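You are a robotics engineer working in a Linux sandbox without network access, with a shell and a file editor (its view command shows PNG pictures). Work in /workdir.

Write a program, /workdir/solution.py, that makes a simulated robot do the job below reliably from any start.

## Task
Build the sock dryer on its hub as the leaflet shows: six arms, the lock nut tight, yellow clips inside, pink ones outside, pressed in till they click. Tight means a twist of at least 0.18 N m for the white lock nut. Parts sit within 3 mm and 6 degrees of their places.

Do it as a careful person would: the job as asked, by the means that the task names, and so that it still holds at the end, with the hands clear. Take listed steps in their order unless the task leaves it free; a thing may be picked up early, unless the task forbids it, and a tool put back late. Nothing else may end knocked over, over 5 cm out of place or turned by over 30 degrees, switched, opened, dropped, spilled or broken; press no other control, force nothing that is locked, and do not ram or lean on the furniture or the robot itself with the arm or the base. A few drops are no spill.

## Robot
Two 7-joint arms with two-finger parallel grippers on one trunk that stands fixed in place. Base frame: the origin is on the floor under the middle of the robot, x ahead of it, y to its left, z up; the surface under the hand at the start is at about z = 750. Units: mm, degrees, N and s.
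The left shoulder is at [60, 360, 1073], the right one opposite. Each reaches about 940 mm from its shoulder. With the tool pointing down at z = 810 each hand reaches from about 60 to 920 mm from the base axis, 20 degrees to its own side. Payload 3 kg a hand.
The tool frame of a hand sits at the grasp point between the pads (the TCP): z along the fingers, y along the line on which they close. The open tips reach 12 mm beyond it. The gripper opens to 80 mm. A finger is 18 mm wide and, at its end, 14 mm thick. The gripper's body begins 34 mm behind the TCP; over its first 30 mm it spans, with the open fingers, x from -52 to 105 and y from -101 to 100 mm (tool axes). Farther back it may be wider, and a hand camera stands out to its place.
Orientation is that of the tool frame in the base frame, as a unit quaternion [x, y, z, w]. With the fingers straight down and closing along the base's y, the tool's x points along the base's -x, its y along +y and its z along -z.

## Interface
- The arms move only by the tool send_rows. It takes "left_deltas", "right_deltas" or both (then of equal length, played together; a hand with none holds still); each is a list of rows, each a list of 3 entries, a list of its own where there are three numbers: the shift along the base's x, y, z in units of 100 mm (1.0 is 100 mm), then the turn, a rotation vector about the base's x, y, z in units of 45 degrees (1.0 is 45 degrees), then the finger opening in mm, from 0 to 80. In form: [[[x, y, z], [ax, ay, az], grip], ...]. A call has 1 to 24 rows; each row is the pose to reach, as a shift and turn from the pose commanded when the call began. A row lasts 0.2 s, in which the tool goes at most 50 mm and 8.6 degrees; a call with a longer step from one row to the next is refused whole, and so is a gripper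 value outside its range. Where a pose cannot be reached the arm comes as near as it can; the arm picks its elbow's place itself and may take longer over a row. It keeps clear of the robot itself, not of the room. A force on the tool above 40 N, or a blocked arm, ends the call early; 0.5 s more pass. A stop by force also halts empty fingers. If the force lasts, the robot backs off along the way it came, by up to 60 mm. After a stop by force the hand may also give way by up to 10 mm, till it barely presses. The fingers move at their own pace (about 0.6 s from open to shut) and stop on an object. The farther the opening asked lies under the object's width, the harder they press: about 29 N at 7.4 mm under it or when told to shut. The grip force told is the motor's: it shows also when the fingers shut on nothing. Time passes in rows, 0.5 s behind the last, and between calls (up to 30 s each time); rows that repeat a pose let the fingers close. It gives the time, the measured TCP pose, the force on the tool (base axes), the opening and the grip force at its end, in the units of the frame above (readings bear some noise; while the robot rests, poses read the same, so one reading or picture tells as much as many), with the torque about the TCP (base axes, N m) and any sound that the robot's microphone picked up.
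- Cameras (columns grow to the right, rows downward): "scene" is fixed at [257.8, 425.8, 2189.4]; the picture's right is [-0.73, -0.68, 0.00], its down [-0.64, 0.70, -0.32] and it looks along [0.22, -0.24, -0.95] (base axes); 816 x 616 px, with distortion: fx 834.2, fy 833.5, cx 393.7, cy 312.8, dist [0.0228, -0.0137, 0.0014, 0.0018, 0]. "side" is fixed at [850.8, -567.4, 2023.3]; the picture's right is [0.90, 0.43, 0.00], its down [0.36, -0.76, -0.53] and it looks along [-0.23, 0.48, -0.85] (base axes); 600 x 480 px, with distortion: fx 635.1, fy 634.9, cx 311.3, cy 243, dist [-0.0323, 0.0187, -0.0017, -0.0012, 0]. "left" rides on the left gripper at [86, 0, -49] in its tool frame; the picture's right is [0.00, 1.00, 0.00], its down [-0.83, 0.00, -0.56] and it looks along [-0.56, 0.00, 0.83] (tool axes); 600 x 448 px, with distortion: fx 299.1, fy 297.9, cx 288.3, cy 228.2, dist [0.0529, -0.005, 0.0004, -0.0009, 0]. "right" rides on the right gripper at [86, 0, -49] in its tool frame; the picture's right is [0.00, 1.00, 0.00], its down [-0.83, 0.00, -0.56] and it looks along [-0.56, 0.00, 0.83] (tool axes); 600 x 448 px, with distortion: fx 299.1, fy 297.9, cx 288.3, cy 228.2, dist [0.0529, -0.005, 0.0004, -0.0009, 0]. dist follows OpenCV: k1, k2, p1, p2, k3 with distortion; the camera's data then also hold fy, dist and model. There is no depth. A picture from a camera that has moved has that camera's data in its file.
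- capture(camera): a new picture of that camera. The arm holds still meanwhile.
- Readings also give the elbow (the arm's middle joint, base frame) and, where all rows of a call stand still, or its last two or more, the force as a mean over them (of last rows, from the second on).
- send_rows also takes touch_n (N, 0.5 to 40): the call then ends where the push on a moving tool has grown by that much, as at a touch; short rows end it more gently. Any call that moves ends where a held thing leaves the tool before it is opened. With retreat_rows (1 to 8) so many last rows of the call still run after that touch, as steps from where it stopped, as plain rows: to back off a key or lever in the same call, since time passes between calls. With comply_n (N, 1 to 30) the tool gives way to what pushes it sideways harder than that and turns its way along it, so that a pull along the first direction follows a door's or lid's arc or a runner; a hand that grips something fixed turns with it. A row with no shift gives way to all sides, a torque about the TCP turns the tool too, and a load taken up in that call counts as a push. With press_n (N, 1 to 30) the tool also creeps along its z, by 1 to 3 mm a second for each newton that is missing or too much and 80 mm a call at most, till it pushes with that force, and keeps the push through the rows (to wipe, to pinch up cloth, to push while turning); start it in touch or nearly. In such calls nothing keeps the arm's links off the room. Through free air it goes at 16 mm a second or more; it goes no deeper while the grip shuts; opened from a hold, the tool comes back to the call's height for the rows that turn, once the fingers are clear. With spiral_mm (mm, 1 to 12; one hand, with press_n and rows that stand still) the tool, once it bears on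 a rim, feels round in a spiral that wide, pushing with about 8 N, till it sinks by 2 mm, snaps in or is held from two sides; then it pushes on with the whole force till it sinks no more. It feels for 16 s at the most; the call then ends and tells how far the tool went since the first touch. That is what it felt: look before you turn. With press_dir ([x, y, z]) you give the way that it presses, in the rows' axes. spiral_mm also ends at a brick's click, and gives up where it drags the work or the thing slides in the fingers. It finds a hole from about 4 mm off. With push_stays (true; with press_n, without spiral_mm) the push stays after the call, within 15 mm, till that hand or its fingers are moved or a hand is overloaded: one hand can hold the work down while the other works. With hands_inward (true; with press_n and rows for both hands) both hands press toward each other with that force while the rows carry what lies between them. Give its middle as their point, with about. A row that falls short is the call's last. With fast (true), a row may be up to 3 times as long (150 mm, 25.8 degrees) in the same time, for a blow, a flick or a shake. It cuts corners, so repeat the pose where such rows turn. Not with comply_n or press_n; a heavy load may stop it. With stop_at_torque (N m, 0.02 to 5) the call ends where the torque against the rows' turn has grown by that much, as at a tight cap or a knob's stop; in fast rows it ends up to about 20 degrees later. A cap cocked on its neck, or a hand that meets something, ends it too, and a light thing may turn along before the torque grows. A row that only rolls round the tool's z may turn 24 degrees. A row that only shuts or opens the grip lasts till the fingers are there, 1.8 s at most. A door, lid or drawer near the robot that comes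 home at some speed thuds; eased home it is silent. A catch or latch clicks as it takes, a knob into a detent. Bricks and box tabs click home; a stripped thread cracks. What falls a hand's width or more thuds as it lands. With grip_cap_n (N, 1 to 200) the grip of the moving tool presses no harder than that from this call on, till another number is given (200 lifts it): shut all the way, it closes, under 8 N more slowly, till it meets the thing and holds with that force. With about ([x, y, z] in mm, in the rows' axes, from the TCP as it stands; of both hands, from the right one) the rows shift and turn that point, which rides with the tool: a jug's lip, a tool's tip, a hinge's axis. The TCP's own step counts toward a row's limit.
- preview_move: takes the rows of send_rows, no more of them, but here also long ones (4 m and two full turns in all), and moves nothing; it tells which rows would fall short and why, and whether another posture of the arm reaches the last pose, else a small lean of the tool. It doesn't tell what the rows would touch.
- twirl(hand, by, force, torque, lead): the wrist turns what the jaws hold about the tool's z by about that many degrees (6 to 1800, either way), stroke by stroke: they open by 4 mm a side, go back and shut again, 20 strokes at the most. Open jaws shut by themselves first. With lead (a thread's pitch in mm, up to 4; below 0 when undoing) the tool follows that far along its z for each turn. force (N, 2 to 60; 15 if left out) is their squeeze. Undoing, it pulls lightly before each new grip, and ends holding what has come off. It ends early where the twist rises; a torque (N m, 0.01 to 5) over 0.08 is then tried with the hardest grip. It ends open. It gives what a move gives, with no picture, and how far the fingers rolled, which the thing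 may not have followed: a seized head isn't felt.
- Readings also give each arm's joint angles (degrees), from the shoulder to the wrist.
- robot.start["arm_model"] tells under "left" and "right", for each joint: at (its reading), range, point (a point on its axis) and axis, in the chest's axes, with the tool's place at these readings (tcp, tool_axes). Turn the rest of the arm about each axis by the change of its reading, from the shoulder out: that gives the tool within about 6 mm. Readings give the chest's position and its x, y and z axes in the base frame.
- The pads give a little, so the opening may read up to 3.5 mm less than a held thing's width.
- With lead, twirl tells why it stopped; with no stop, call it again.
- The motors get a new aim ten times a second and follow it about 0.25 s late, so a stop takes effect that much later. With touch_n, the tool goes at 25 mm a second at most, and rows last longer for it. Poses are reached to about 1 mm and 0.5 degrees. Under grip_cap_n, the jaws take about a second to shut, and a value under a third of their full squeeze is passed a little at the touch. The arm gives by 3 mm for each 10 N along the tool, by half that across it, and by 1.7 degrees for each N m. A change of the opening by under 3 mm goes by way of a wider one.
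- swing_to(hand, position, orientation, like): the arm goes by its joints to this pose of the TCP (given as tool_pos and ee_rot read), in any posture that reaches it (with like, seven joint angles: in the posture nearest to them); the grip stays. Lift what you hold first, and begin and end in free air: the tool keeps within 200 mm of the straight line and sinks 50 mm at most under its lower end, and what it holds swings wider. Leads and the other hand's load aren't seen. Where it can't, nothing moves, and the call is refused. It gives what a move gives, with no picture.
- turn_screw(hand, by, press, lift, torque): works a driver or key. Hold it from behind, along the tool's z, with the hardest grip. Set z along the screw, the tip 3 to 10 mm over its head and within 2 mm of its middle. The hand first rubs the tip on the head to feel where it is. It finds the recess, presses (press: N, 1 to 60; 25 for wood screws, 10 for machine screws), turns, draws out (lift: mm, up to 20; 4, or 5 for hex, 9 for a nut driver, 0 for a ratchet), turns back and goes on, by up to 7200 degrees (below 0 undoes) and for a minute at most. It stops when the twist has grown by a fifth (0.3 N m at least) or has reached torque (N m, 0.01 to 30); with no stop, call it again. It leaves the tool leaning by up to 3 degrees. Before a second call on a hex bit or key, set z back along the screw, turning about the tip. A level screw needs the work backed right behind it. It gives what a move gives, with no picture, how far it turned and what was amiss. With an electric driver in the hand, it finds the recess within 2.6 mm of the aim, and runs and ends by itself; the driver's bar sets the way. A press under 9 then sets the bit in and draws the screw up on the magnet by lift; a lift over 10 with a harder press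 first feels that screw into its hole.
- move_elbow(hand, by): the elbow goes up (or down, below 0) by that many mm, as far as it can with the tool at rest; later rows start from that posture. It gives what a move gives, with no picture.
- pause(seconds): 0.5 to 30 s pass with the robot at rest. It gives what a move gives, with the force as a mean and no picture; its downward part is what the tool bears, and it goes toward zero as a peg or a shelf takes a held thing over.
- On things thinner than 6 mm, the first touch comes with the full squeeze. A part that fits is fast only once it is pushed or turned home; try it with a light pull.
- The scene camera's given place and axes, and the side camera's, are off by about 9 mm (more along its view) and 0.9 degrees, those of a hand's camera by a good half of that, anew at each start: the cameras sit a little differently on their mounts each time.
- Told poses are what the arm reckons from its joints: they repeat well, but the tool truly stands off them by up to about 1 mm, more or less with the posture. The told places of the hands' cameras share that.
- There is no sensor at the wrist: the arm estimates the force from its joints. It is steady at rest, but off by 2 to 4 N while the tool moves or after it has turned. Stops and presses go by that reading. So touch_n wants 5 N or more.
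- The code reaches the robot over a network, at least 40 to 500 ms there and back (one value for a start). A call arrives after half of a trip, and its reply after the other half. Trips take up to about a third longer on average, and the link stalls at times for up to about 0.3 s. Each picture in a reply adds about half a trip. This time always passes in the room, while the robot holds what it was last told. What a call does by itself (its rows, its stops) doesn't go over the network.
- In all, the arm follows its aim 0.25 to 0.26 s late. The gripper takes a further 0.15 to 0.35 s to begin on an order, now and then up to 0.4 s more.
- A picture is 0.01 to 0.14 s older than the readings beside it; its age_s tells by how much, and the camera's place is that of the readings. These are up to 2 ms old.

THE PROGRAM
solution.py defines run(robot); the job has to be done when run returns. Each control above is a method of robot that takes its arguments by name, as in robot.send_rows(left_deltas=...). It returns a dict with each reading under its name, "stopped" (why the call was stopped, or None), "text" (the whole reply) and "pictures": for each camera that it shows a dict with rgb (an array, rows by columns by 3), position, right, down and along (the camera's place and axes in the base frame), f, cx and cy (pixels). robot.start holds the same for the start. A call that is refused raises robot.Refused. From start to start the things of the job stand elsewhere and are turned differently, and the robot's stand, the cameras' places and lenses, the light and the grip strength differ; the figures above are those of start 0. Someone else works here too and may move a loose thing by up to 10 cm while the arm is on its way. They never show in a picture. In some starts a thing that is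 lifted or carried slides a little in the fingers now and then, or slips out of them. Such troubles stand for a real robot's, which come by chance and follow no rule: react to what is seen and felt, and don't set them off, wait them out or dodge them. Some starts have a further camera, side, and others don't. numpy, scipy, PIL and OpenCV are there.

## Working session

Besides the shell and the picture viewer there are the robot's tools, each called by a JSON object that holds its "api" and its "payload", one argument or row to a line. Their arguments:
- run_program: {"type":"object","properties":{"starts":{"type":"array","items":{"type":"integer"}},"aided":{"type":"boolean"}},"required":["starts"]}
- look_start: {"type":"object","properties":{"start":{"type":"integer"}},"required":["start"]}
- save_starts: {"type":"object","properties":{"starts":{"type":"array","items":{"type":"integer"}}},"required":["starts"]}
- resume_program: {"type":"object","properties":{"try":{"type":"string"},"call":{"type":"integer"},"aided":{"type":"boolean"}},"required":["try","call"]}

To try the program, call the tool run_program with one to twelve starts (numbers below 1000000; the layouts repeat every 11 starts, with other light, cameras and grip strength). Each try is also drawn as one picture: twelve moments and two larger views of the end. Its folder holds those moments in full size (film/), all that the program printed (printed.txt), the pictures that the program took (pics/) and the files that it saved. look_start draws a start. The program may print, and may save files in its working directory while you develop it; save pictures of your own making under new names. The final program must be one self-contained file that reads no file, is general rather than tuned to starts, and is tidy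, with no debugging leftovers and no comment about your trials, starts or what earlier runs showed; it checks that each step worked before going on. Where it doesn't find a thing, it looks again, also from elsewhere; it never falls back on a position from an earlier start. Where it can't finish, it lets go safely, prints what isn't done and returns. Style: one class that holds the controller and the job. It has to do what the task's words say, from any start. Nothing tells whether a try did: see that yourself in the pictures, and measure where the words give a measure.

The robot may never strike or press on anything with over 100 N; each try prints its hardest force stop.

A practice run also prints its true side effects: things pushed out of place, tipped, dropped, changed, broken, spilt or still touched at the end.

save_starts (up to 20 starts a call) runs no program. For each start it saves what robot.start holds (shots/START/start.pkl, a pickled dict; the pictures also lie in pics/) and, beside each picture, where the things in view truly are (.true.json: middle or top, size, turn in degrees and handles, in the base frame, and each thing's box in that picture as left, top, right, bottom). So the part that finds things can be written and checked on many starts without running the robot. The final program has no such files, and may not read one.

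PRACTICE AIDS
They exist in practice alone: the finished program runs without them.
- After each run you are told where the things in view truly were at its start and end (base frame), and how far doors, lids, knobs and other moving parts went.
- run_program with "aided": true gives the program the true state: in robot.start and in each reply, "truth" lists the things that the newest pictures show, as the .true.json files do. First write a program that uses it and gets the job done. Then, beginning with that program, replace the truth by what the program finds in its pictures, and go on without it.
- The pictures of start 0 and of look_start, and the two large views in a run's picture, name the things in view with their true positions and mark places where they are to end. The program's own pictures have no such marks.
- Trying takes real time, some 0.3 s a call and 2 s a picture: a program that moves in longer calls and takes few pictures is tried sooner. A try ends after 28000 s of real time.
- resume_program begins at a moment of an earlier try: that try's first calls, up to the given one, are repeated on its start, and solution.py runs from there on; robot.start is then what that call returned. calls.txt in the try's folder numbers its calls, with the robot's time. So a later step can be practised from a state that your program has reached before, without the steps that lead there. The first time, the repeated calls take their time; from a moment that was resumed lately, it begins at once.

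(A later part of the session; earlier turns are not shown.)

```bash
cd /workdir && ls -la . src dev runs && cat src/a_geom.py src/b_models.py
```

```text
.:
total 44
drwxr-xr-x  9 agent agent 4096 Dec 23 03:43 .
drwxr-xr-x 22 root  root  4096 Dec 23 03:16 ..
drwxr-xr-x  2 agent agent 4096 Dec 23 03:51 dev
drwxr-xr-x  2 agent agent 4096 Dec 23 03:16 pics
drwxr-xr-x  6 agent agent 4096 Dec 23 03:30 runs
drwxr-xr-x 33 agent agent 4096 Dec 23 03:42 shots
-rw-r--r--  1 agent agent 5962 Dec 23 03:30 solution.py
drwxr-xr-x  2 agent agent 4096 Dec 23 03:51 src
drwxr-xr-x  3 agent agent 4096 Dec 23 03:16 start0
drwxr-xr-x  2 agent agent 4096 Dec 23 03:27 v

dev:
total 80
drwxr-xr-x 2 agent agent 4096 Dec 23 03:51 .
drwxr-xr-x 9 agent agent 4096 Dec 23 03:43 ..
-rw-r--r-- 1 agent agent 1557 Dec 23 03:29 ba0.py
-rw-r--r-- 1 agent agent 2782 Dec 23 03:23 base.py
-rw-r--r-- 1 agent agent 1412 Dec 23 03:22 cam.py
-rw-r--r-- 1 agent agent 1673 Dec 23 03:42 col.py
-rw-r--r-- 1 agent agent  496 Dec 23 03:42 col2.py
-rw-r--r-- 1 agent agent 4154 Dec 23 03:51 geo1.py
-rw-r--r-- 1 agent agent  492 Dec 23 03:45 geo1_cam.pk
-rw-r--r-- 1 agent agent  492 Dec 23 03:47 geo1_tool.pk
-rw-r--r-- 1 agent agent 3504 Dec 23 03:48 geo2.py
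-rw-r--r-- 1 agent agent 8041 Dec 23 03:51 layouts0.pk
-rw-r--r-- 1 agent agent 1152 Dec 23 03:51 lib.py
-rw-r--r-- 1 agent agent 1801 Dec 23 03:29 m1.py
-rw-r--r-- 1 agent agent 1848 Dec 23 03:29 m2.py
-rw-r--r-- 1 agent agent  767 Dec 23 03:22 mont.py
-rw-r--r-- 1 agent agent  805 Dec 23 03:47 t1.py
-rw-r--r-- 1 agent agent 1095 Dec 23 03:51 t2.py

runs:
total 24
drwxr-xr-x 6 agent agent 4096 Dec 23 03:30 .
drwxr-xr-x 9 agent agent 4096 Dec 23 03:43 ..
drwxr-xr-x 3 agent agent 4096 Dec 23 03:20 002_start1
drwxr-xr-x 4 agent agent 4096 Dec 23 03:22 003_start0
drwxr-xr-x 4 agent agent 4096 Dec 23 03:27 004_start3
drwxr-xr-x 4 agent agent 4096 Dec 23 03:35 005_start3

src:
total 40
drwxr-xr-x 2 agent agent  4096 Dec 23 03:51 .
drwxr-xr-x 9 agent agent  4096 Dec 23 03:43 ..
-rw-r--r-- 1 agent agent  5088 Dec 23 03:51 a_geom.py
-rw-r--r-- 1 agent agent  3862 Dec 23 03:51 b_models.py
-rw-r--r-- 1 agent agent 12601 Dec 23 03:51 c_vision.py
-rw-r--r-- 1 agent agent  3851 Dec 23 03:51 d_kin.py
"""Builds the sock dryer on its hub: six arms, the lock nut, six yellow clips, six pink clips.

Lengths are in mm and angles in degrees. A pose is a 4 x 4 matrix in the base frame. Every part is a
union of convex solids, which serves both to fit it to pictures and to keep the hands clear of it.
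"""
from itertools import product
from types import SimpleNamespace

import cv2
import numpy as np
from scipy.spatial import ConvexHull
from scipy.spatial.transform import Rotation


# ---------------------------------------------------------------- poses

def shift(x=0.0, y=0.0, z=0.0):
    pose = np.eye(4)
    pose[:3, 3] = x, y, z
    return pose


def turn(axis, angle):
    i, j = {"x": (1, 2), "y": (2, 0), "z": (0, 1)}[axis]
    pose = np.eye(4)
    pose[i, i] = pose[j, j] = np.cos(np.radians(angle))
    pose[j, i] = np.sin(np.radians(angle))
    pose[i, j] = -pose[j, i]
    return pose


def from_vector(vector):
    """The pose of a shift and a rotation vector."""
    pose = shift(*vector[:3])
    pose[:3, :3] = cv2.Rodrigues(np.radians(np.asarray(vector[3:], float)))[0]
    return pose


def to_vector(pose):
    return np.r_[pose[:3, 3], Rotation.from_matrix(pose[:3, :3]).as_rotvec(degrees=True)]


def inverse(pose):
    return np.linalg.inv(pose)


def apply(pose, points):
    return np.asarray(points, float) @ pose[:3, :3].T + pose[:3, 3]


def unit(vectors):
    return vectors / np.maximum(np.linalg.norm(vectors, axis=-1, keepdims=True), 1e-9)


def wrap(angle, period=360.0):
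    return (angle + period / 2) % period - period / 2


def bearing(vector):
    return float(np.degrees(np.arctan2(vector[1], vector[0])))


def angle_between(a, b):
    return float(np.degrees(np.arccos(np.clip(unit(np.asarray(a, float)) @ unit(np.asarray(b, float)), -1, 1))))


def gap(a, b):
    """Distance and angle between two poses."""
    vector = to_vector(inverse(a) @ b)
    return np.linalg.norm(vector[:3]), np.linalg.norm(vector[3:])


# ---------------------------------------------------------------- shapes

def ring(radius, z, x=0.0, sides=24):
    angles = 2 * np.pi * (np.arange(sides) + 0.5) / sides
    radius *= 3 / (1 + 2 * np.cos(np.pi / sides))
    return np.c_[x + radius * np.cos(angles), radius * np.sin(angles), np.full(sides, z)]


def drum(radius, low, high, x=0.0, sides=24):
    return np.vstack([ring(radius, low, x, sides), ring(radius, high, x, sides)])


def box(xs, ys, zs):
    return np.array(list(product(xs, ys, zs)), float)


def make_shape(solids, rims=(), spacing=2.0):
    """Face planes and edge samples of convex solids. rims: (ring, side it is seen from) of holes."""
    planes, edges = [], []
    for number, corners in enumerate(solids):
        hull = ConvexHull(corners)
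        planes.append(np.unique(hull.equations.round(6), axis=0))
        for face, (triangle, others) in enumerate(zip(hull.simplices, hull.neighbors)):
            for k, other in enumerate(others):
                normals = hull.equations[[face, other], :3]
                if other > face and normals[0] @ normals[1] < 0.9999:
                    edges.append((*corners[np.delete(triangle, k)], *normals, number))
    for points, side in rims:
        edges += [(a, b, [0, 0, side], [0, 0, side], -1) for a, b in zip(points, np.roll(points, 1, 0))]
    rows = []
    for a, b, first, second, number in edges:
        count = max(1, round(np.linalg.norm(b - a) / spacing))
        rows += [np.r_[a + (b - a) * (k + 0.5) / count, unit(b - a), first, second, number] for k in range(count)]
    rows = np.array(rows)
    for number, faces in enumerate(planes):
        buried = (rows[:, :3] @ faces[:, :3].T + faces[:, 3]).max(1) < 0.45
        rows = rows[~buried | (rows[:, 12] == number) | (rows[:, 12] < 0)]
    return SimpleNamespace(solids=solids, planes=planes, corners=np.vstack(solids), points=rows[:, :3],
                           along=rows[:, 3:6], first=rows[:, 6:9], second=rows[:, 9:12],
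                           sharp=(rows[:, 12] < 0) | ((rows[:, 6:9] * rows[:, 9:12]).sum(1) < 0.8))


def blocked(shape, eye, points, reach):
    """Whether the shape lies on the sight lines to the points, within reach times their length."""
    hit = np.zeros(len(points), bool)
    for faces in shape.planes:
        slope = (points - eye) @ faces[:, :3].T
        slope[np.abs(slope) < 1e-9] = 1e-9
        cut = -(faces[:, :3] @ eye + faces[:, 3]) / slope
        enter, leave = np.where(slope < 0, cut, 0).max(1), np.where(slope > 0, cut, np.inf).min(1)
        hit |= enter < np.minimum(leave, reach)
    return hit


def visible_edges(shape, eye):
    """The edge samples seen from eye (shape frame), and which of them lie on the outline."""
    sight = unit(eye - shape.points)
    first, second = (shape.first * sight).sum(1) > 0, (shape.second * sight).sum(1) > 0
    index = np.flatnonzero((first != second) | (first & second & shape.sharp))
    lifted = shape.points[index] + 0.3 * unit(shape.first[index] + shape.second[index])
    seen = ~blocked(shape, eye, lifted, 1.0)
    return index[seen], ~blocked(shape, eye, lifted[seen], np.inf)


# ---------------------------------------------------------------- the kit and the hand

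TABLE_Z = 750.0
JIG_HEIGHT, JIG_RADIUS = 78.0, 157.0
STUD_TOP, THREAD_LEAD, NUT_TORQUE = 31.7, 3.0, 0.26
ARM_RADIUS, ARM_TOP, ROOT_TOP = 85.0, 15.5, 15.9
HOLE_AT = {"yellow": 0.0, "pink": 52.0}
PEG_LENGTH, RACK_TOP = 9.0, 16.0
DOWN = turn("y", 180)
PAD = shift(z=3)
HANDS = {"left": 1, "right": -1}


def jig_shape():
    """The round stand with the hub. The origin is on the stand's top; x runs along a slot."""
    outline = [(21.1, 2.0, 14.9), (41.5, 13.8, 14.9), (43.0, 8.0, 14.9)]
    outline += [(x, y, z) for x, y in ((19.4, 2.8), (40.7, 15.1), (43.0, 8.0)) for z in (3.9, 11.2)]
    wedge = [(x, side * y, z) for x, y, z in outline for side in (1, -1)]
    solids = [drum(JIG_RADIUS, -12, 0, sides=96), drum(44, 0, 3.9, sides=48),
              np.vstack([drum(6.75, 3.9, STUD_TOP - 1.5), ring(5.45, STUD_TOP)])]
    solids += [apply(turn("z", 30 + 60 * k), wedge) for k in range(6)]
    return make_shape(solids, [(apply(turn("z", 60 * k), ring(1.45, 13, 29, 8)), 1) for k in range(6)], 3.0)


def arm_shape():
    """The origin is under the inner hole; x points to the outer end."""
    solids = [box((-64, -39), (-7, 7), (3.9, ROOT_TOP)), box((-39, 52), (-7, 7), (0, ARM_TOP)),
              drum(10.45, 0, ARM_TOP), drum(10.45, 0, ARM_TOP, 52)]
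    holes = [(2.8, 3.9, ROOT_TOP, -56), (3.2, 0, ARM_TOP, 0), (3.2, 0, ARM_TOP, 52)]
    return make_shape(solids, [(ring(radius, z, x, 16), side) for radius, low, high, x in holes
                               for z, side in ((low, -1), (high, 1))])


def clip_shape():
    """The origin is under the collar, the peg points down and the tails spread along x."""
    def slab(outline):
        return np.array([(x, y, z) for x, z in outline for y in (-6, 6)], float)

    tail = ((11.4, 7.5), (8.4, 7.5), (1, 28), (1, 29.5), (6.6, 29.5))
    solids = [slab([(side * x, z) for x, z in tail]) for side in (1, -1)]
    solids += [slab([(side * x, z) for x, z in ((6.6, 29.5), (6, 41.5), (3.4, 54)) for side in (1, -1)]),
               drum(6.5, 0, 2, sides=20), drum(1.8, 2, 29.5, sides=12),
               np.vstack([drum(2.9, 3 - PEG_LENGTH, 0, sides=12), ring(1.8, -PEG_LENGTH, sides=12)])]
    return make_shape(solids, spacing=1.5)


def leaflet_face(across, up):
    """Points on the leaflet's sloping face. The origin is the middle of its foot."""
    return np.array([(0.49 * b, a, 0.87 * b) for a in across for b in up])


def patch(half, z, spacing):
    steps = np.arange(-half, half + 0.1, spacing)
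    return box(steps, steps, [z])


def hand_boxes(opening):
    """Lower and upper corners, in the tool frame, of boxes round the fingers (six) and the hand."""
    finger = np.array([[(-9, 0, -6), (9, 14, 12)], [(-10, 8, -16), (10, 21, -6)], [(-11, 12, -34), (11, 26, -16)]])
    finger = finger + [0, opening / 2, 0]
    body = [[(-22, -102, -112), (22, 101, -34)], [(-52, -16, -82), (-22, 16, -49)],
            [(68, -16, -84), (106, 16, -49)], [(22, -6, -98), (75, 6, -68)], [(-46, -46, -260), (46, 46, -108)]]
    return np.concatenate([finger, np.sort(finger * [1, -1, 1], axis=1), body])


JIG = jig_shape()
CLIP = clip_shape()
LEAFLET = make_shape([np.vstack([box((0, 294), (-214, 214), [0]), leaflet_face((-214, 214), [304])])], spacing=8.0)
KINDS = {
    "arm": SimpleNamespace(shape=arm_shape(), colour="teal", count=6, stands=0.0, width=14, middle=(-1, 0, 8)),
    "nut": SimpleNamespace(shape=make_shape([drum(29, 0, 3.2, sides=48), drum(17.9, 3.2, 20.2, sides=36)]),
                           colour="white", count=1, stands=0.0, width=36, middle=(0, 0, 8)),
    "yellow": SimpleNamespace(shape=CLIP, colour="yellow", count=6, stands=RACK_TOP, width=12, middle=(0, 0, 27)),
    "pink": SimpleNamespace(shape=CLIP, colour="pink", count=6, stands=RACK_TOP, width=12, middle=(0, 0, 27)),
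}
```

```bash
cd /workdir && cat src/c_vision.py src/d_kin.py
```

```text
# ---------------------------------------------------------------- pictures

def make_shot(picture, mount=None):
    """A picture with its camera. mount corrects the told pose of the camera."""
    told = shift(*picture["position"])
    left, _, right = np.linalg.svd(np.array([picture["right"], picture["down"], picture["along"]], float).T)
    told[:3, :3] = left @ right
    rgb = cv2.GaussianBlur(np.asarray(picture["rgb"], np.float32), (0, 0), 0.7)
    return SimpleNamespace(told=told, pose=told if mount is None else told @ mount, rgb=rgb, masks={},
                           focal=np.array([picture["f"], picture.get("fy", picture["f"])], float),
                           centre=np.array([picture["cx"], picture["cy"]], float),
                           dist=np.r_[picture.get("dist", []), np.zeros(5)][:5],
                           hidden=np.zeros(rgb.shape[:2], np.uint8))


def project(shot, points):
    local = (np.asarray(points, float) - shot.pose[:3, 3]) @ shot.pose[:3, :3]
    depth = np.maximum(local[..., 2], 1e-3)
    x, y = np.clip(local[..., 0] / depth, -2, 2), np.clip(local[..., 1] / depth, -2, 2)
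    k1, k2, p1, p2, k3 = shot.dist
    r = np.minimum(x * x + y * y, 2.5)
    gain = 1 + r * (k1 + r * (k2 + r * k3))
    bent = [x * gain + 2 * p1 * x * y + p2 * (r + 2 * x * x), y * gain + p1 * (r + 2 * y * y) + 2 * p2 * x * y]
    return np.stack(bent, -1) * shot.focal + shot.centre


def sample(image, pixels, outside=0):
    """The image at a list or a grid of pixels."""
    grid = np.asarray(pixels, np.float32)
    if grid.ndim == 2:
        return sample(image, grid[None], outside)[0] if len(grid) else np.zeros((0,) + image.shape[2:])
    return cv2.remap(image, grid, None, cv2.INTER_LINEAR, borderValue=outside)


def silhouette(shot, shape, pose, grow=0):
    mask = np.zeros(shot.hidden.shape, np.uint8)
    for corners in shape.solids:
        points = apply(pose, corners)
        ahead = (points - shot.pose[:3, 3]) @ shot.pose[:3, 2] > 5
        if ahead.sum() > 2:
            hull = cv2.convexHull((project(shot, points[ahead]) * 8).astype(np.int32))
            cv2.fillConvexPoly(mask, hull, 1, shift=3)
    return cv2.dilate(mask, np.ones((2 * grow + 1,) * 2, np.uint8)) if grow else mask


def match_edges(shot, shape, pose, reach, colour=None):
    """Looks across each visible edge for its place in the picture, up to reach pixels away.

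    With a colour it takes only the outline and looks for the end of that colour's mask."""
    index, outline = visible_edges(shape, apply(inverse(pose), shot.pose[:3, 3]))
    if colour:
        index = index[outline]
    points = apply(pose, shape.points[index])
    pixels = project(shot, points)
    keep = np.all((pixels > 6) & (pixels < np.array(shot.hidden.shape[::-1]) - 7), 1)
    keep &= sample(shot.hidden, pixels, 1) == 0
    index, points, pixels = index[keep], points[keep], pixels[keep]
    along = unit(project(shot, points + 0.2 * shape.along[index] @ pose[:3, :3].T) - pixels)
    across = along[:, ::-1] * [1, -1]
    outward = project(shot, points + 0.2 * (shape.first + shape.second)[index] @ pose[:3, :3].T) - pixels
    across[(across * outward).sum(1) < 0] *= -1
    found = SimpleNamespace(shot=shot, points=shape.points[index], across=across, pixels=pixels, weight=np.zeros(0))
    if not len(index):
        return found
    steps = np.arange(-reach - 1.5, reach + 1.6, 0.5)
    grid = pixels[:, None] + steps[None, :, None] * across[:, None]
    image = shot.masks[colour] if colour else shot.rgb
    profile = sum(sample(image, grid + side * along[:, None]) for side in (-0.8, 0.8)) / 2
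    slope = profile[:, :-2] - profile[:, 2:]
    slope = (slope[:, :-2] + 2 * slope[:, 1:-1] + slope[:, 2:]) / 4
    strength = np.maximum(slope, 0) * 60 if colour else np.linalg.norm(slope, axis=2)
    before, middle, after = strength[:, :-2], strength[:, 1:-1], strength[:, 2:]
    steps = steps[3:-3]
    merit = np.where((middle >= before) & (middle > after) & (middle > 3.5),
                     np.sqrt(middle) * np.exp(-0.5 * (steps / reach) ** 2), 0)
    at = np.arange(len(index)), merit.argmax(1)
    bend = np.minimum(before[at] - 2 * middle[at] + after[at], -1e-6)
    offset = steps[at[1]] + np.clip(0.25 * (before[at] - after[at]) / bend, -0.25, 0.25)
    found.pixels = pixels + offset[:, None] * across
    found.weight = np.where(merit[at] > 0, np.minimum(middle[at] / 15, 1), 0)
    return found


def misfit(found, pose):
    return ((project(found.shot, apply(pose, found.points)) - found.pixels) * found.across).sum(1)


def improve(residuals, weight, guess, spread, scale, rounds=2):
    """Robust Gauss-Newton steps; spread is how far each unknown is expected to lie from zero."""
    prior = 1 / np.asarray(spread, float) ** 2
    for _ in range(rounds):
        error = residuals(guess)
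        slopes = np.array([residuals(guess + step) - error for step in 0.01 * np.eye(len(guess))]) / 0.01
        weighted = slopes * weight / (1 + (error / scale) ** 2)
        guess = guess - np.linalg.solve(weighted @ slopes.T + np.diag(prior), weighted @ error + prior * guess)
    return guess


def fit(shots, shape, pose, frame, spread, colour=None, coarse=(), fine=(3, 2, 2)):
    """Moves a shape along and about the axes of frame till its edges lie on those of the pictures.

    Returns the pose and the share of its edges that the pictures confirm."""
    rest, change = inverse(frame) @ pose, np.zeros(6)
    for reach, mask in [(reach, colour) for reach in coarse] + [(reach, None) for reach in fine]:
        found = [match_edges(shot, shape, frame @ from_vector(change) @ rest, reach, mask) for shot in shots]
        weight = np.concatenate([each.weight for each in found])
        if len(weight) < 12:
            return pose, 0.0

        def residuals(vector):
            moved = frame @ from_vector(vector) @ rest
            return np.concatenate([misfit(each, moved) for each in found])

        change = improve(residuals, weight, change, spread, reach / 3)
    agreement = np.exp(-0.5 * (residuals(change) / 0.8) ** 2) * (weight > 0)
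    return frame @ from_vector(change) @ rest, float(agreement.mean())


def tints(shot):
    """Logarithms of red and of blue over green, which shade and exposure hardly change."""
    red, green, blue = np.log(shot.rgb + 3).transpose(2, 0, 1)
    return red - green, blue - green


def colour_cast(shot):
    """The camera's colour cast, told by the wood and by the bench's mat."""
    red, blue = tints(shot)
    lit = (shot.rgb[..., 1] > 40) & (shot.rgb.max(2) < 250)
    wood = lit & (red > 0.1) & (red < 0.4) & (blue < -0.22) & (blue > -0.65)
    mat = lit & (red < -0.55) & (np.abs(blue + 0.05) < 0.17)
    return np.array([np.median(red[wood]) - 0.225 if wood.sum() > 3000 else np.nan,
                     np.median(blue[mat]) + 0.035 if mat.sum() > 15000 else np.nan])


def add_masks(shot, cast):
    red, blue = (tint - offset for tint, offset in zip(tints(shot), cast))
    bright = shot.rgb.max(2)
    masks = {"wood": (red > 0.1) & (red < 0.45) & (blue < -0.2) & (blue > -0.7),
             "mat": (red < -0.25) & (blue < 0.025) & (blue > -0.2),
             "teal": (red < -0.5) & (blue > 0.025) & (blue < 0.22) & (bright > 20),
             "white": (np.abs(red) < 0.12) & (np.abs(blue) < 0.16) & (bright > 55),
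             "yellow": (red > 0) & (red < 0.36) & (blue < -0.42 - 1.2 * red) & (blue < -0.6) & (bright > 25),
             "pink": (red > 0.36) & (blue > -0.08) & (bright > 30)}
    shot.masks = {name: mask.astype(np.float32) for name, mask in masks.items()}


def coverage(shot, shape, pose, colour):
    """Of a shape's silhouette: the share in view, the share of that in colour, and the colour round it."""
    pixels = project(shot, apply(pose, shape.points))
    in_view = float(np.mean(sample(shot.hidden, pixels, 1) == 0))
    if in_view == 0:
        return 0.0, 0.0, 1.0
    inside = silhouette(shot, shape, pose)
    around = cv2.dilate(inside, np.ones((9, 9), np.uint8)) - cv2.dilate(inside, np.ones((3, 3), np.uint8))
    shares = [cv2.mean(shot.masks[colour], area & ~shot.hidden)[0] for area in (inside, around)]
    return in_view, *shares


def ground(shot, pixels, z):
    """Where the sight lines of pixels meet the level z, at most 2.5 m away."""
    matrix = np.array([[shot.focal[0], 0, shot.centre[0]], [0, shot.focal[1], shot.centre[1]], [0, 0, 1]])
    flat = cv2.undistortPoints(np.asarray(pixels, float).reshape(-1, 1, 2), matrix, shot.dist)[:, 0]
    rays = unit(np.c_[flat, np.ones(len(flat))]) @ shot.pose[:3, :3].T
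    length = np.minimum((z - shot.pose[2, 3]) / np.minimum(rays[:, 2], -1e-3), 2500)
    return shot.pose[:3, 3] + rays * length[:, None]


def vote(shots, colour, levels, low, high, size, cell=2.0, most=8):
    """Places between the corners low and high where, seen from above, a bar of this size has the colour.

    Returns (score, pose) pairs, the best first."""
    length, width = size
    half = int((length / 2 + 22) / cell) + 1
    xs, ys = (np.arange(a - half * cell, b + half * cell, cell) for a, b in zip(low[:2], high[:2]))
    grid = np.stack(np.meshgrid(xs, ys, [0.0], indexing="ij"), -1)[:, :, 0]
    evidence = np.zeros(grid.shape[:2] + (2,), np.float32)
    for shot, z in product(shots, levels):
        pixels = project(shot, grid + [0, 0, z])
        known = sample(shot.hidden, pixels, 1) == 0
        evidence += np.dstack([sample(shot.masks[colour], pixels) * known, known]) / len(levels)
    dx, dy = np.mgrid[-half:half + 1, -half:half + 1] * cell
    yaws = np.arange(0, 180, 7.5) if length > width else [0.0]
    scores = []
    for yaw in np.radians(yaws):
        along, across = dx * np.cos(yaw) + dy * np.sin(yaw), dy * np.cos(yaw) - dx * np.sin(yaw)
        distance = np.hypot(np.maximum(np.abs(along) - (length - width) / 2, 0), across) - width / 2
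        shares = []
        for area in (distance < 0, (distance > 7) & (distance < 20)):
            mean = cv2.filter2D(evidence, -1, (area / area.sum()).astype(np.float32), borderType=cv2.BORDER_CONSTANT)
            shares.append(mean[..., 0] / np.maximum(mean[..., 1] + 0.05, 0.6))
        scores.append(shares[0] - shares[1])
    best, which = np.max(scores, 0), np.argmax(scores, 0)
    places = []
    while len(places) < most and best.max() > 0.3:
        at = np.unravel_index(best.argmax(), best.shape)
        pose = shift(*grid[at][:2], np.mean(levels)) @ turn("z", yaws[which[at]])
        places.append((float(best[at]), pose))
        local = apply(inverse(pose), grid)
        best[np.hypot(np.maximum(np.abs(local[..., 0]) - 0.6 * (length - width), 0), local[..., 1]) < width + 8] = 0
    return places


def slot_yaw(shot, centre):
    """The direction of one of the hub's slots, which are darker than the wedges between them."""
    angles = np.radians(np.arange(0, 360, 2.0))
    circle = np.c_[np.cos(angles), np.sin(angles), np.zeros(len(angles))]
    brightness = sum(sample(shot.rgb, project(shot, centre + radius * circle))[:, 2] for radius in (26, 30, 34, 38))
    return np.degrees(np.angle(-(brightness * np.exp(6j * angles)).sum())) / 6


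def find_leaflet(shots, jig):
    """The leaflet's pose: white along the border of its face, the mat before and beside its foot."""
    paper = np.vstack([leaflet_face(np.linspace(-200, 200, 11), (8, 25)), leaflet_face((-203, 203), (50, 90, 140))])
    mat = np.vstack([box((-10, -25), np.linspace(-200, 200, 11), [0]), box((-2, 5, 12), (-232, 232), [0])])
    yaw, out, aside, best = 0.0, 290.0, 0.0, 0.0
    foot = shift(*jig[:3, 3]) @ shift(z=-JIG_HEIGHT)
    for yaws, outs, asides in ((np.arange(-48, 49, 4), np.arange(-130, 131, 10), np.arange(-240, 241, 20)),
                               (np.arange(-4, 4.1, 1), np.arange(-12, 13, 3), np.arange(-40, 41, 5))):
        offsets = box(out + outs, aside + asides, [0])
        for angle in yaw + yaws:
            score = 0
            for colour, points in (("white", paper), ("mat", mat)):
                places = apply(foot @ turn("z", angle), offsets[:, None] + points)
                votes = seen = 0
                for shot in shots:
                    pixels = project(shot, places)
                    known = sample(shot.hidden, pixels, 1) == 0
                    votes, seen = votes + known * (2 * sample(shot.masks[colour], pixels) - 1), seen + known
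                score = score + (votes / np.maximum(seen, 1)).mean(1) / 2
            if score.max() > best:
                best, yaw, (out, aside, _) = score.max(), angle, offsets[score.argmax()]
    return foot @ turn("z", yaw) @ shift(out, aside), float(best)


# ---------------------------------------------------------------- the robot's arms

def make_chain(start, hand):
    model = start["arm_model"][hand]
    chest, tool = shift(*start["chest position"]), shift(*model["tcp"])
    chest[:3, :3], tool[:3, :3] = np.transpose(start["chest axes"]), np.transpose(model["tool_axes"])
    return SimpleNamespace(at=np.array(model["at"]), limits=np.array(model["range"]), tool=chest @ tool,
                           points=apply(chest, model["point"]), axes=unit(model["axis"] @ chest[:3, :3].T))


def forward(chain, joints):
    """Tool axes, tool place, joint places and joint axes for each row of joint angles."""
    rotation, offset = np.tile(np.eye(3), (len(joints), 1, 1)), np.zeros((len(joints), 3))
    points, axes = [], []
    for point, axis, angles in zip(chain.points, chain.axes, np.radians(joints - chain.at).T):
        points.append(rotation @ point + offset)
        axes.append(rotation @ axis)
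        cross, angles = np.cross(np.eye(3), axis), angles[:, None, None]
        rotation = rotation @ (np.eye(3) + np.sin(angles) * cross + (1 - np.cos(angles)) * (cross @ cross))
        offset = points[-1] - rotation @ point
    return rotation @ chain.tool[:3, :3], rotation @ chain.tool[:3, 3] + offset, np.stack(points, 1), np.stack(axes, 1)


def heading(pose):
    """The turn about the vertical of a tool that points more or less down."""
    return np.degrees(np.arctan2(-pose[..., 1, 0] - pose[..., 0, 1], pose[..., 1, 1] - pose[..., 0, 0]))


def postures(chain, poses, spare=1.0):
    """Joint angles for tool poses, elbow up, and which of them are reached with room to spare."""
    poses = np.array(poses)
    low = chain.limits[:, 0] + [5, 5, 5, 28, 5, 5, 5] + spare * np.array([5, 5, 5, 16, 5, 8, 18])
    high = chain.limits[:, 1] - 5 - spare * np.array([5, 5, 5, 3, 5, 8, 18])
    sense, middle = np.sign(chain.axes[0, 2]), chain.limits[6].mean()
    wrist = poses[:, :3, 3] - 200 * poses[:, :3, 2] - chain.points[0]
    around = np.degrees(np.arctan2(wrist[:, 1], wrist[:, 0]))
    joints = np.tile([0.0, 25, 0, 105, 0, 50, 0], (len(poses), 1))
    joints[:, 0], joints[:, 6] = sense * around, middle + wrap(sense * (around - heading(poses)) - middle)
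    for step in range(24):
        axes, place, points, directions = forward(chain, joints)
        twist = np.cross(axes, poses[:, :3, :3], axis=1).sum(2) / 2
        error = np.c_[(poses[:, :3, 3] - place) / 300, twist]
        slopes = np.concatenate([np.cross(directions, place[:, None] - points) / 300, directions], 2)
        pull = np.diag([0, 0, 0.05 if step < 14 else 0, 0, 0, 0, 0])
        change = np.linalg.solve(slopes @ slopes.transpose(0, 2, 1) + pull + 0.002 * np.eye(7),
                                 slopes @ error[..., None] - (np.radians(joints) @ pull)[..., None])[..., 0]
        change /= np.maximum(np.abs(change).max(1, keepdims=True) / 0.4, 1)
        joints = np.clip(joints + np.degrees(change), low, high)
    aligned = np.einsum("nij,nij->n", axes, poses[:, :3, :3]) > 2.99
    return joints, aligned & (np.linalg.norm(error, axis=1) < 0.002) & (np.abs(joints[:, 2]) < 25)


def between(a, b, share, yaw=None):
    """A pose part of the way from a to b; with yaw, the tool turns that far about the vertical."""
    spin = yaw or 0.0
    lean = to_vector(inverse(turn("z", spin) @ a) @ b)[3:]
    pose = turn("z", spin * share) @ a @ from_vector(np.r_[0, 0, 0, lean * share])
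    pose[:3, 3] = a[:3, 3] + (b[:3, 3] - a[:3, 3]) * share
    return pose


def box_distance(points, boxes):
    """The least distance from points to boxes; below zero if one lies inside."""
    if not len(points):
        return np.inf
    beyond = np.maximum(boxes[:, :1] - points, points - boxes[:, 1:])
    return float((np.linalg.norm(np.maximum(beyond, 0), axis=2) + np.minimum(beyond.max(2), 0)).min())
```

```bash
cd /workdir && cat dev/lib.py dev/mont.py dev/base.py dev/t2.py; cat solution.py
```

```text
import os; os.environ['OPENBLAS_NUM_THREADS']='1'
import pickle,sys,glob,json,time; sys.path.insert(0,'/workdir/dev')
for f in sorted(glob.glob('/workdir/src/*.py')): exec(compile(open(f).read(),f,'exec'))
from mont import mont
np.set_printoptions(suppress=True,linewidth=200,precision=2)
def overlay(shot,items,k=3,crop=None,raw=None):
    im=cv2.resize((shot.rgb if raw is None else raw).astype(np.uint8)[:,:,::-1].copy(),None,fx=k,fy=k,interpolation=cv2.INTER_CUBIC); al=[]
    for shape,pose in items:
        i,o=visible_edges(shape,apply(inverse(pose),shot.pose[:3,3])); uv=(project(shot,apply(pose,shape.points[i]))+.5)*k-.5; al.append(uv)
        for p in uv: cv2.circle(im,(int(p[0]*8),int(p[1]*8)),6,(0,0,255),-1,cv2.LINE_AA,3)
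    if crop:
        c=(al[0].min(0)+al[0].max(0))/2; x=int(np.clip(c[0]-crop[0]/2,0,im.shape[1]-crop[0])); y=int(np.clip(c[1]-crop[1]/2,0,im.shape[0]-crop[1])); im=im[y:y+crop[1],x:x+crop[0]]
    return im
def truth(i):
    seen={}
    for f in glob.glob(f'/workdir/shots/{i}/pics/*.true.json'):
        for t in json.load(open(f))['things']: seen[(t['name'],tuple(t['centre']))]=t
    return list(seen.values())
import sys, cv2, numpy as np, pickle
def load(f):
    if f.endswith('.pkl'): return pickle.load(open(f,'rb'))['rgb'][:,:,::-1].copy()
    return cv2.imread(f)
def mont(ims, cols, out, scale=1):
    h=max(i.shape[0] for i in ims); w=max(i.shape[1] for i in ims)
    ims=[cv2.copyMakeBorder(i,0,h-i.shape[0],0,w-i.shape[1],cv2.BORDER_CONSTANT) for i in ims]
    while len(ims)%cols: ims.append(ims[0]*0)
    m=np.vstack([np.hstack(ims[k:k+cols]) for k in range(0,len(ims),cols)])
    if scale!=1: m=cv2.resize(m,None,fx=scale,fy=scale,interpolation=cv2.INTER_CUBIC if scale>1 else cv2.INTER_AREA)
    cv2.imwrite(out,m)
if __name__=='__main__':
    out,cols,scale=sys.argv[1],int(sys.argv[2]),float(sys.argv[3])
    mont([load(f) for f in sys.argv[4:]],cols,out,scale)
import numpy as np, cv2, pickle, time
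from scipy.spatial.transform import Rotation as Rot

def down(yaw):
    return Rot.from_euler('z', yaw, degrees=True) * Rot.from_quat([0, 1, 0, 0])

class Base:
    def __init__(self, robot):
        self.robot = robot
        self.last = robot.start
        self.pos = {h: np.array(robot.start[h + '_tool_pos'], float) for h in ('left', 'right')}
        self.rot = {h: Rot.from_quat(robot.start[h + '_ee_rot']) for h in ('left', 'right')}
        self.grip = {h: 80.0 for h in ('left', 'right')}
        self.n = 0
    def move(self, h, pos=None, rot=None, grip=None, step=45, hold=0, **kw):
        p0, r0 = np.array(self.last[h + '_tool_pos']), Rot.from_quat(self.last[h + '_ee_rot'])
        p1 = self.pos[h] if pos is None else np.array(pos, float)
        r1 = self.rot[h] if rot is None else rot
        if np.linalg.norm(p0 - self.pos[h]) < 1.5 and (r0 * self.rot[h].inv()).magnitude() < .015: p0, r0 = self.pos[h], self.rot[h]
        if grip is not None: self.grip[h] = grip
        rv = (r1 * r0.inv()).as_rotvec(degrees=True)
        n = int(max(1, np.ceil(np.linalg.norm(p1 - p0) / step), np.ceil(np.linalg.norm(rv) / 8)))
        fr = [k / n for k in range(1, n + 1)] + [1] * hold
        f0 = 0
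        while fr:
            part, fr = fr[:24], fr[24:]
            rows = [[((p1 - p0) * (f - f0) / 100).tolist(), (rv * (f - f0) / 45).tolist(), self.grip[h]] for f in part]
            self.last = self.robot.send_rows(**{h + '_deltas': rows}, **kw)
            f0 = part[-1]
            if self.last['stopped']:
                print('STOP', self.last['stopped'])
                self.pos[h] = np.array(self.last[h + '_tool_pos']); self.rot[h] = Rot.from_quat(self.last[h + '_ee_rot'])
                return self.last
        self.pos[h], self.rot[h] = p1, r1
        return self.last
    def show(self, h, tag=''):
        r = self.last
        print(tag, 't', r['time_s'], r[h + '_tool_pos'], r[h + '_ee_rot'], 'F', r[h + '_ft_force'], 'T', r[h + '_wrist_torque'], 'o', r[h + '_opening'], r[h + '_finger_force'], 'q', r[h + '_joint angles'])
    def snap(self, cam, name):
        r = self.robot.capture(camera=cam)
        p = dict(r['pictures'][cam])
        if cam in ('left', 'right'):
            p['tcp'] = r.get(cam + '_tool_pos', self.last[cam + '_tool_pos']); p['quat'] = r.get(cam + '_ee_rot', self.last[cam + '_ee_rot'])
        pickle.dump(p, open(name + '.pkl', 'wb'))
        return r
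    def view(self, h, target, yaw, pitch, dist, name):
        R = down(yaw) * Rot.from_euler('y', pitch, degrees=True)
        p = np.array(target) - R.apply(np.array([86, 0, -49]) + dist * np.array([-.5624, 0, .8269]))
        self.move(h, p, R, hold=2); self.show(h, name + ' ' + str(p.round()))
        self.snap(h, name)
exec(open('dev/lib.py').read())
out={}
for i in range(31):
    d=pickle.load(open(f'shots/{i}/start.pkl','rb')); S={}
    t0=time.time()
    for c,p in d['pictures'].items():
        s=make_shot(p); add_masks(s,np.nan_to_num(colour_cast(s))); S[c]=s
    V=[]
    for c,s in S.items():
        s2=SimpleNamespace(**vars(s)); s2.hidden=((s.masks['wood']+s.masks['mat'])==0).astype(np.uint8); V.append(s2)
    v=vote(V,'wood',[828],(250,-450),(950,450),(305,305),5,2)
    J=v[0][1]; hs=[]
    for c in('left','right'):
        s=S[c]; w=vote([s],'white',[838],J[:2,3]-40,J[:2,3]+40,(84,84),1.5,1)
        if w and w[0][0]>.7:
            P=shift(z=-10)@w[0][1]; P=P@turn('z',slot_yaw(s,P[:3,3]+[0,0,14])); P,q=fit([s],JIG,P,P,(5,5,5,.7,.7,5),fine=(5,3,2,2)); 
            if q>.4: hs.append(np.r_[P[:3,3],bearing(P[:,0]),q])
    L,sc=find_leaflet([S['left'],S['right'],S['scene']],J)
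    print(i,[round(a,2) for a,_ in v],J[:2,3],*hs,'leaf',L[:2,3],round(bearing(L[:,0])),round(sc,2),round(time.time()-t0,1))
    out.setdefault(i%11,[]).append((hs,L))
pickle.dump(out,open('dev/layouts0.pk','wb'))
import numpy as np, cv2, pickle, time
from scipy.spatial.transform import Rotation as Rot

def down(yaw):
    return Rot.from_euler('z', yaw, degrees=True) * Rot.from_quat([0, 1, 0, 0])

class Base:
    def __init__(self, robot):
        self.robot = robot
        self.last = robot.start
        self.pos = {h: np.array(robot.start[h + '_tool_pos'], float) for h in ('left', 'right')}
        self.rot = {h: Rot.from_quat(robot.start[h + '_ee_rot']) for h in ('left', 'right')}
        self.grip = {h: 80.0 for h in ('left', 'right')}
        self.n = 0
    def move(self, h, pos=None, rot=None, grip=None, step=45, hold=0, **kw):
        p0, r0 = np.array(self.last[h + '_tool_pos']), Rot.from_quat(self.last[h + '_ee_rot'])
        p1 = self.pos[h] if pos is None else np.array(pos, float)
        r1 = self.rot[h] if rot is None else rot
        if np.linalg.norm(p0 - self.pos[h]) < 1.5 and (r0 * self.rot[h].inv()).magnitude() < .015: p0, r0 = self.pos[h], self.rot[h]
        if grip is not None: self.grip[h] = grip
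        rv = (r1 * r0.inv()).as_rotvec(degrees=True)
        n = int(max(1, np.ceil(np.linalg.norm(p1 - p0) / step), np.ceil(np.linalg.norm(rv) / 8)))
        fr = [k / n for k in range(1, n + 1)] + [1] * hold
        f0 = 0
        while fr:
            part, fr = fr[:24], fr[24:]
            rows = [[((p1 - p0) * (f - f0) / 100).tolist(), (rv * (f - f0) / 45).tolist(), self.grip[h]] for f in part]
            self.last = self.robot.send_rows(**{h + '_deltas': rows}, **kw)
            f0 = part[-1]
            if self.last['stopped']:
                print('STOP', self.last['stopped'])
                self.pos[h] = np.array(self.last[h + '_tool_pos']); self.rot[h] = Rot.from_quat(self.last[h + '_ee_rot'])
                return self.last
        self.pos[h], self.rot[h] = p1, r1
        return self.last
    def show(self, h, tag=''):
        r = self.last
        print(tag, 't', r['time_s'], r[h + '_tool_pos'], r[h + '_ee_rot'], 'F', r[h + '_ft_force'], 'T', r[h + '_wrist_torque'], 'o', r[h + '_opening'], r[h + '_finger_force'], 'q', r[h + '_joint angles'])
    def snap(self, cam, name):
        r = self.robot.capture(camera=cam)
        p = dict(r['pictures'][cam])
        if cam in ('left', 'right'):
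            p['tcp'] = r.get(cam + '_tool_pos', self.last[cam + '_tool_pos']); p['quat'] = r.get(cam + '_ee_rot', self.last[cam + '_ee_rot'])
        pickle.dump(p, open(name + '.pkl', 'wb'))
        return r
    def view(self, h, target, yaw, pitch, dist, name):
        R = down(yaw) * Rot.from_euler('y', pitch, degrees=True)
        p = np.array(target) - R.apply(np.array([86, 0, -49]) + dist * np.array([-.5624, 0, .8269]))
        self.move(h, p, R, hold=2); self.show(h, name + ' ' + str(p.round()))
        self.snap(h, name)

def u(a): return np.array([np.cos(np.radians(a)), np.sin(np.radians(a)), 0])
def Z(p, z): return np.array([p[0], p[1], z], float)
def extra(r):
    skip = ('left_', 'right_', 'chest', 'time_s', 'left joints', 'right joints')
    print('    >>', r['stopped'], [l for l in r['text'].split('\n') if not l.startswith(skip)], [k for k in r if not k.startswith(skip) and k not in ('text','stopped','truth','pictures')])
def run(robot):
    b = Base(robot)
    b.move('right', [450, -450, 1050])
    H = np.array([670.3, -99.7, 840])
    b.move('left', [600, -50, 1000])
    k = 0
    for yaw, pitch, d in [(-35, 0, 180), (-35, 15, 220), (40, 0, 170), (-110, 0, 170), (-200, 25, 170), (-35, -15, 200)]:
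        b.view('left', H, yaw, pitch, d, 'hub%d' % k); k += 1
    for n, (A, yaw, tyaw, slot, pyaw, off) in enumerate([([602, 328, 758], -175, 5, 150, -30, 0), ([552, 248, 758], -167, -167, 90, 90 - 360 + 0, 0), ([556, 161, 758], -176, 4, 210, 30, 1.3)]):
        if n == 1: tyaw, pyaw, slot = -167, -30, -30
        g = np.array(A) - 19 * u(yaw)
        b.move('left', Z(g, 930), down((tyaw - 30) / 2)); b.move('left', Z(g, 860), down(tyaw), grip=34, hold=2); b.snap('left', 'arm%d_0' % n)
        b.move('left', Z(g, 810), hold=2); b.snap('left', 'arm%d_1' % n)
        b.move('left', Z(g, 765), step=20, hold=1)
        b.move('left', grip=0); b.show('left', 'grasp')
        b.move('left', Z(g, 900))
        p = H + 65 * u(slot) + off * (u(slot) + u(slot + 90))
        b.move('left', Z(p, 900), down(pyaw))
        b.move('left', Z(p, 862), hold=2); b.show('left', 'over %s' % p); b.snap('left', 'arm%d_2' % n)
        extra(b.move('left', Z(p, 839), step=4, touch_n=10)); b.show('left', 'in'); b.snap('left', 'arm%d_3' % n)
        b.move('left', grip=30, hold=1)
        b.move('left', Z(p, 910), hold=2); r = b.snap('left', 'arm%d_4' % n)
    b.move('left', [450, 450, 1050], down(0))
    b.move('right', [750, -250, 950], down(0), hold=2); b.snap('right', 'nut0')
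    b.move('right', [800, -280, 870], down(0), hold=2); b.snap('right', 'nut1')
    b.move('right', [750, -250, 950], down(0))
    for n, (C, yaw, r, off) in enumerate([([509, -339, 0], 8, 84, 0), ([508, -294, 0], -3, 136.5, 1.5)]):
        b.move('right', Z(C, 950), down(yaw), grip=26); b.move('right', Z(C, 840), hold=1); b.snap('right', 'clip%d_0' % n)
        b.move('right', Z(C, 806), step=15, hold=1)
        b.move('right', grip=0); b.show('right', 'grasp')
        b.move('right', Z(C, 930))
        p = H + r * u(210) + off * u(300)
        b.move('right', Z(p, 930), down(30))
        b.move('right', Z(p, 899), hold=2); b.show('right', 'over %s' % p); b.snap('right', 'clip%d_1' % n)
        for z in (892, 890, 888, 886, 884, 882, 880, 878, 876):
            extra(b.move('right', Z(p, z), step=2)); b.show('right', 'z%d' % z)
            if b.last['right_ft_force'][2] > 33: break
        b.snap('right', 'clip%d_2' % n)
        b.move('right', Z(p, 885)); b.show('right', 'relax')
        b.move('right', Z(p, 887)); b.show('right', 'pull')
        b.move('right', grip=26, hold=1)
        b.move('right', Z(p, 950), hold=1); b.snap('right', 'clip%d_3' % n)
        b.move('right', Z(p, 980))
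```

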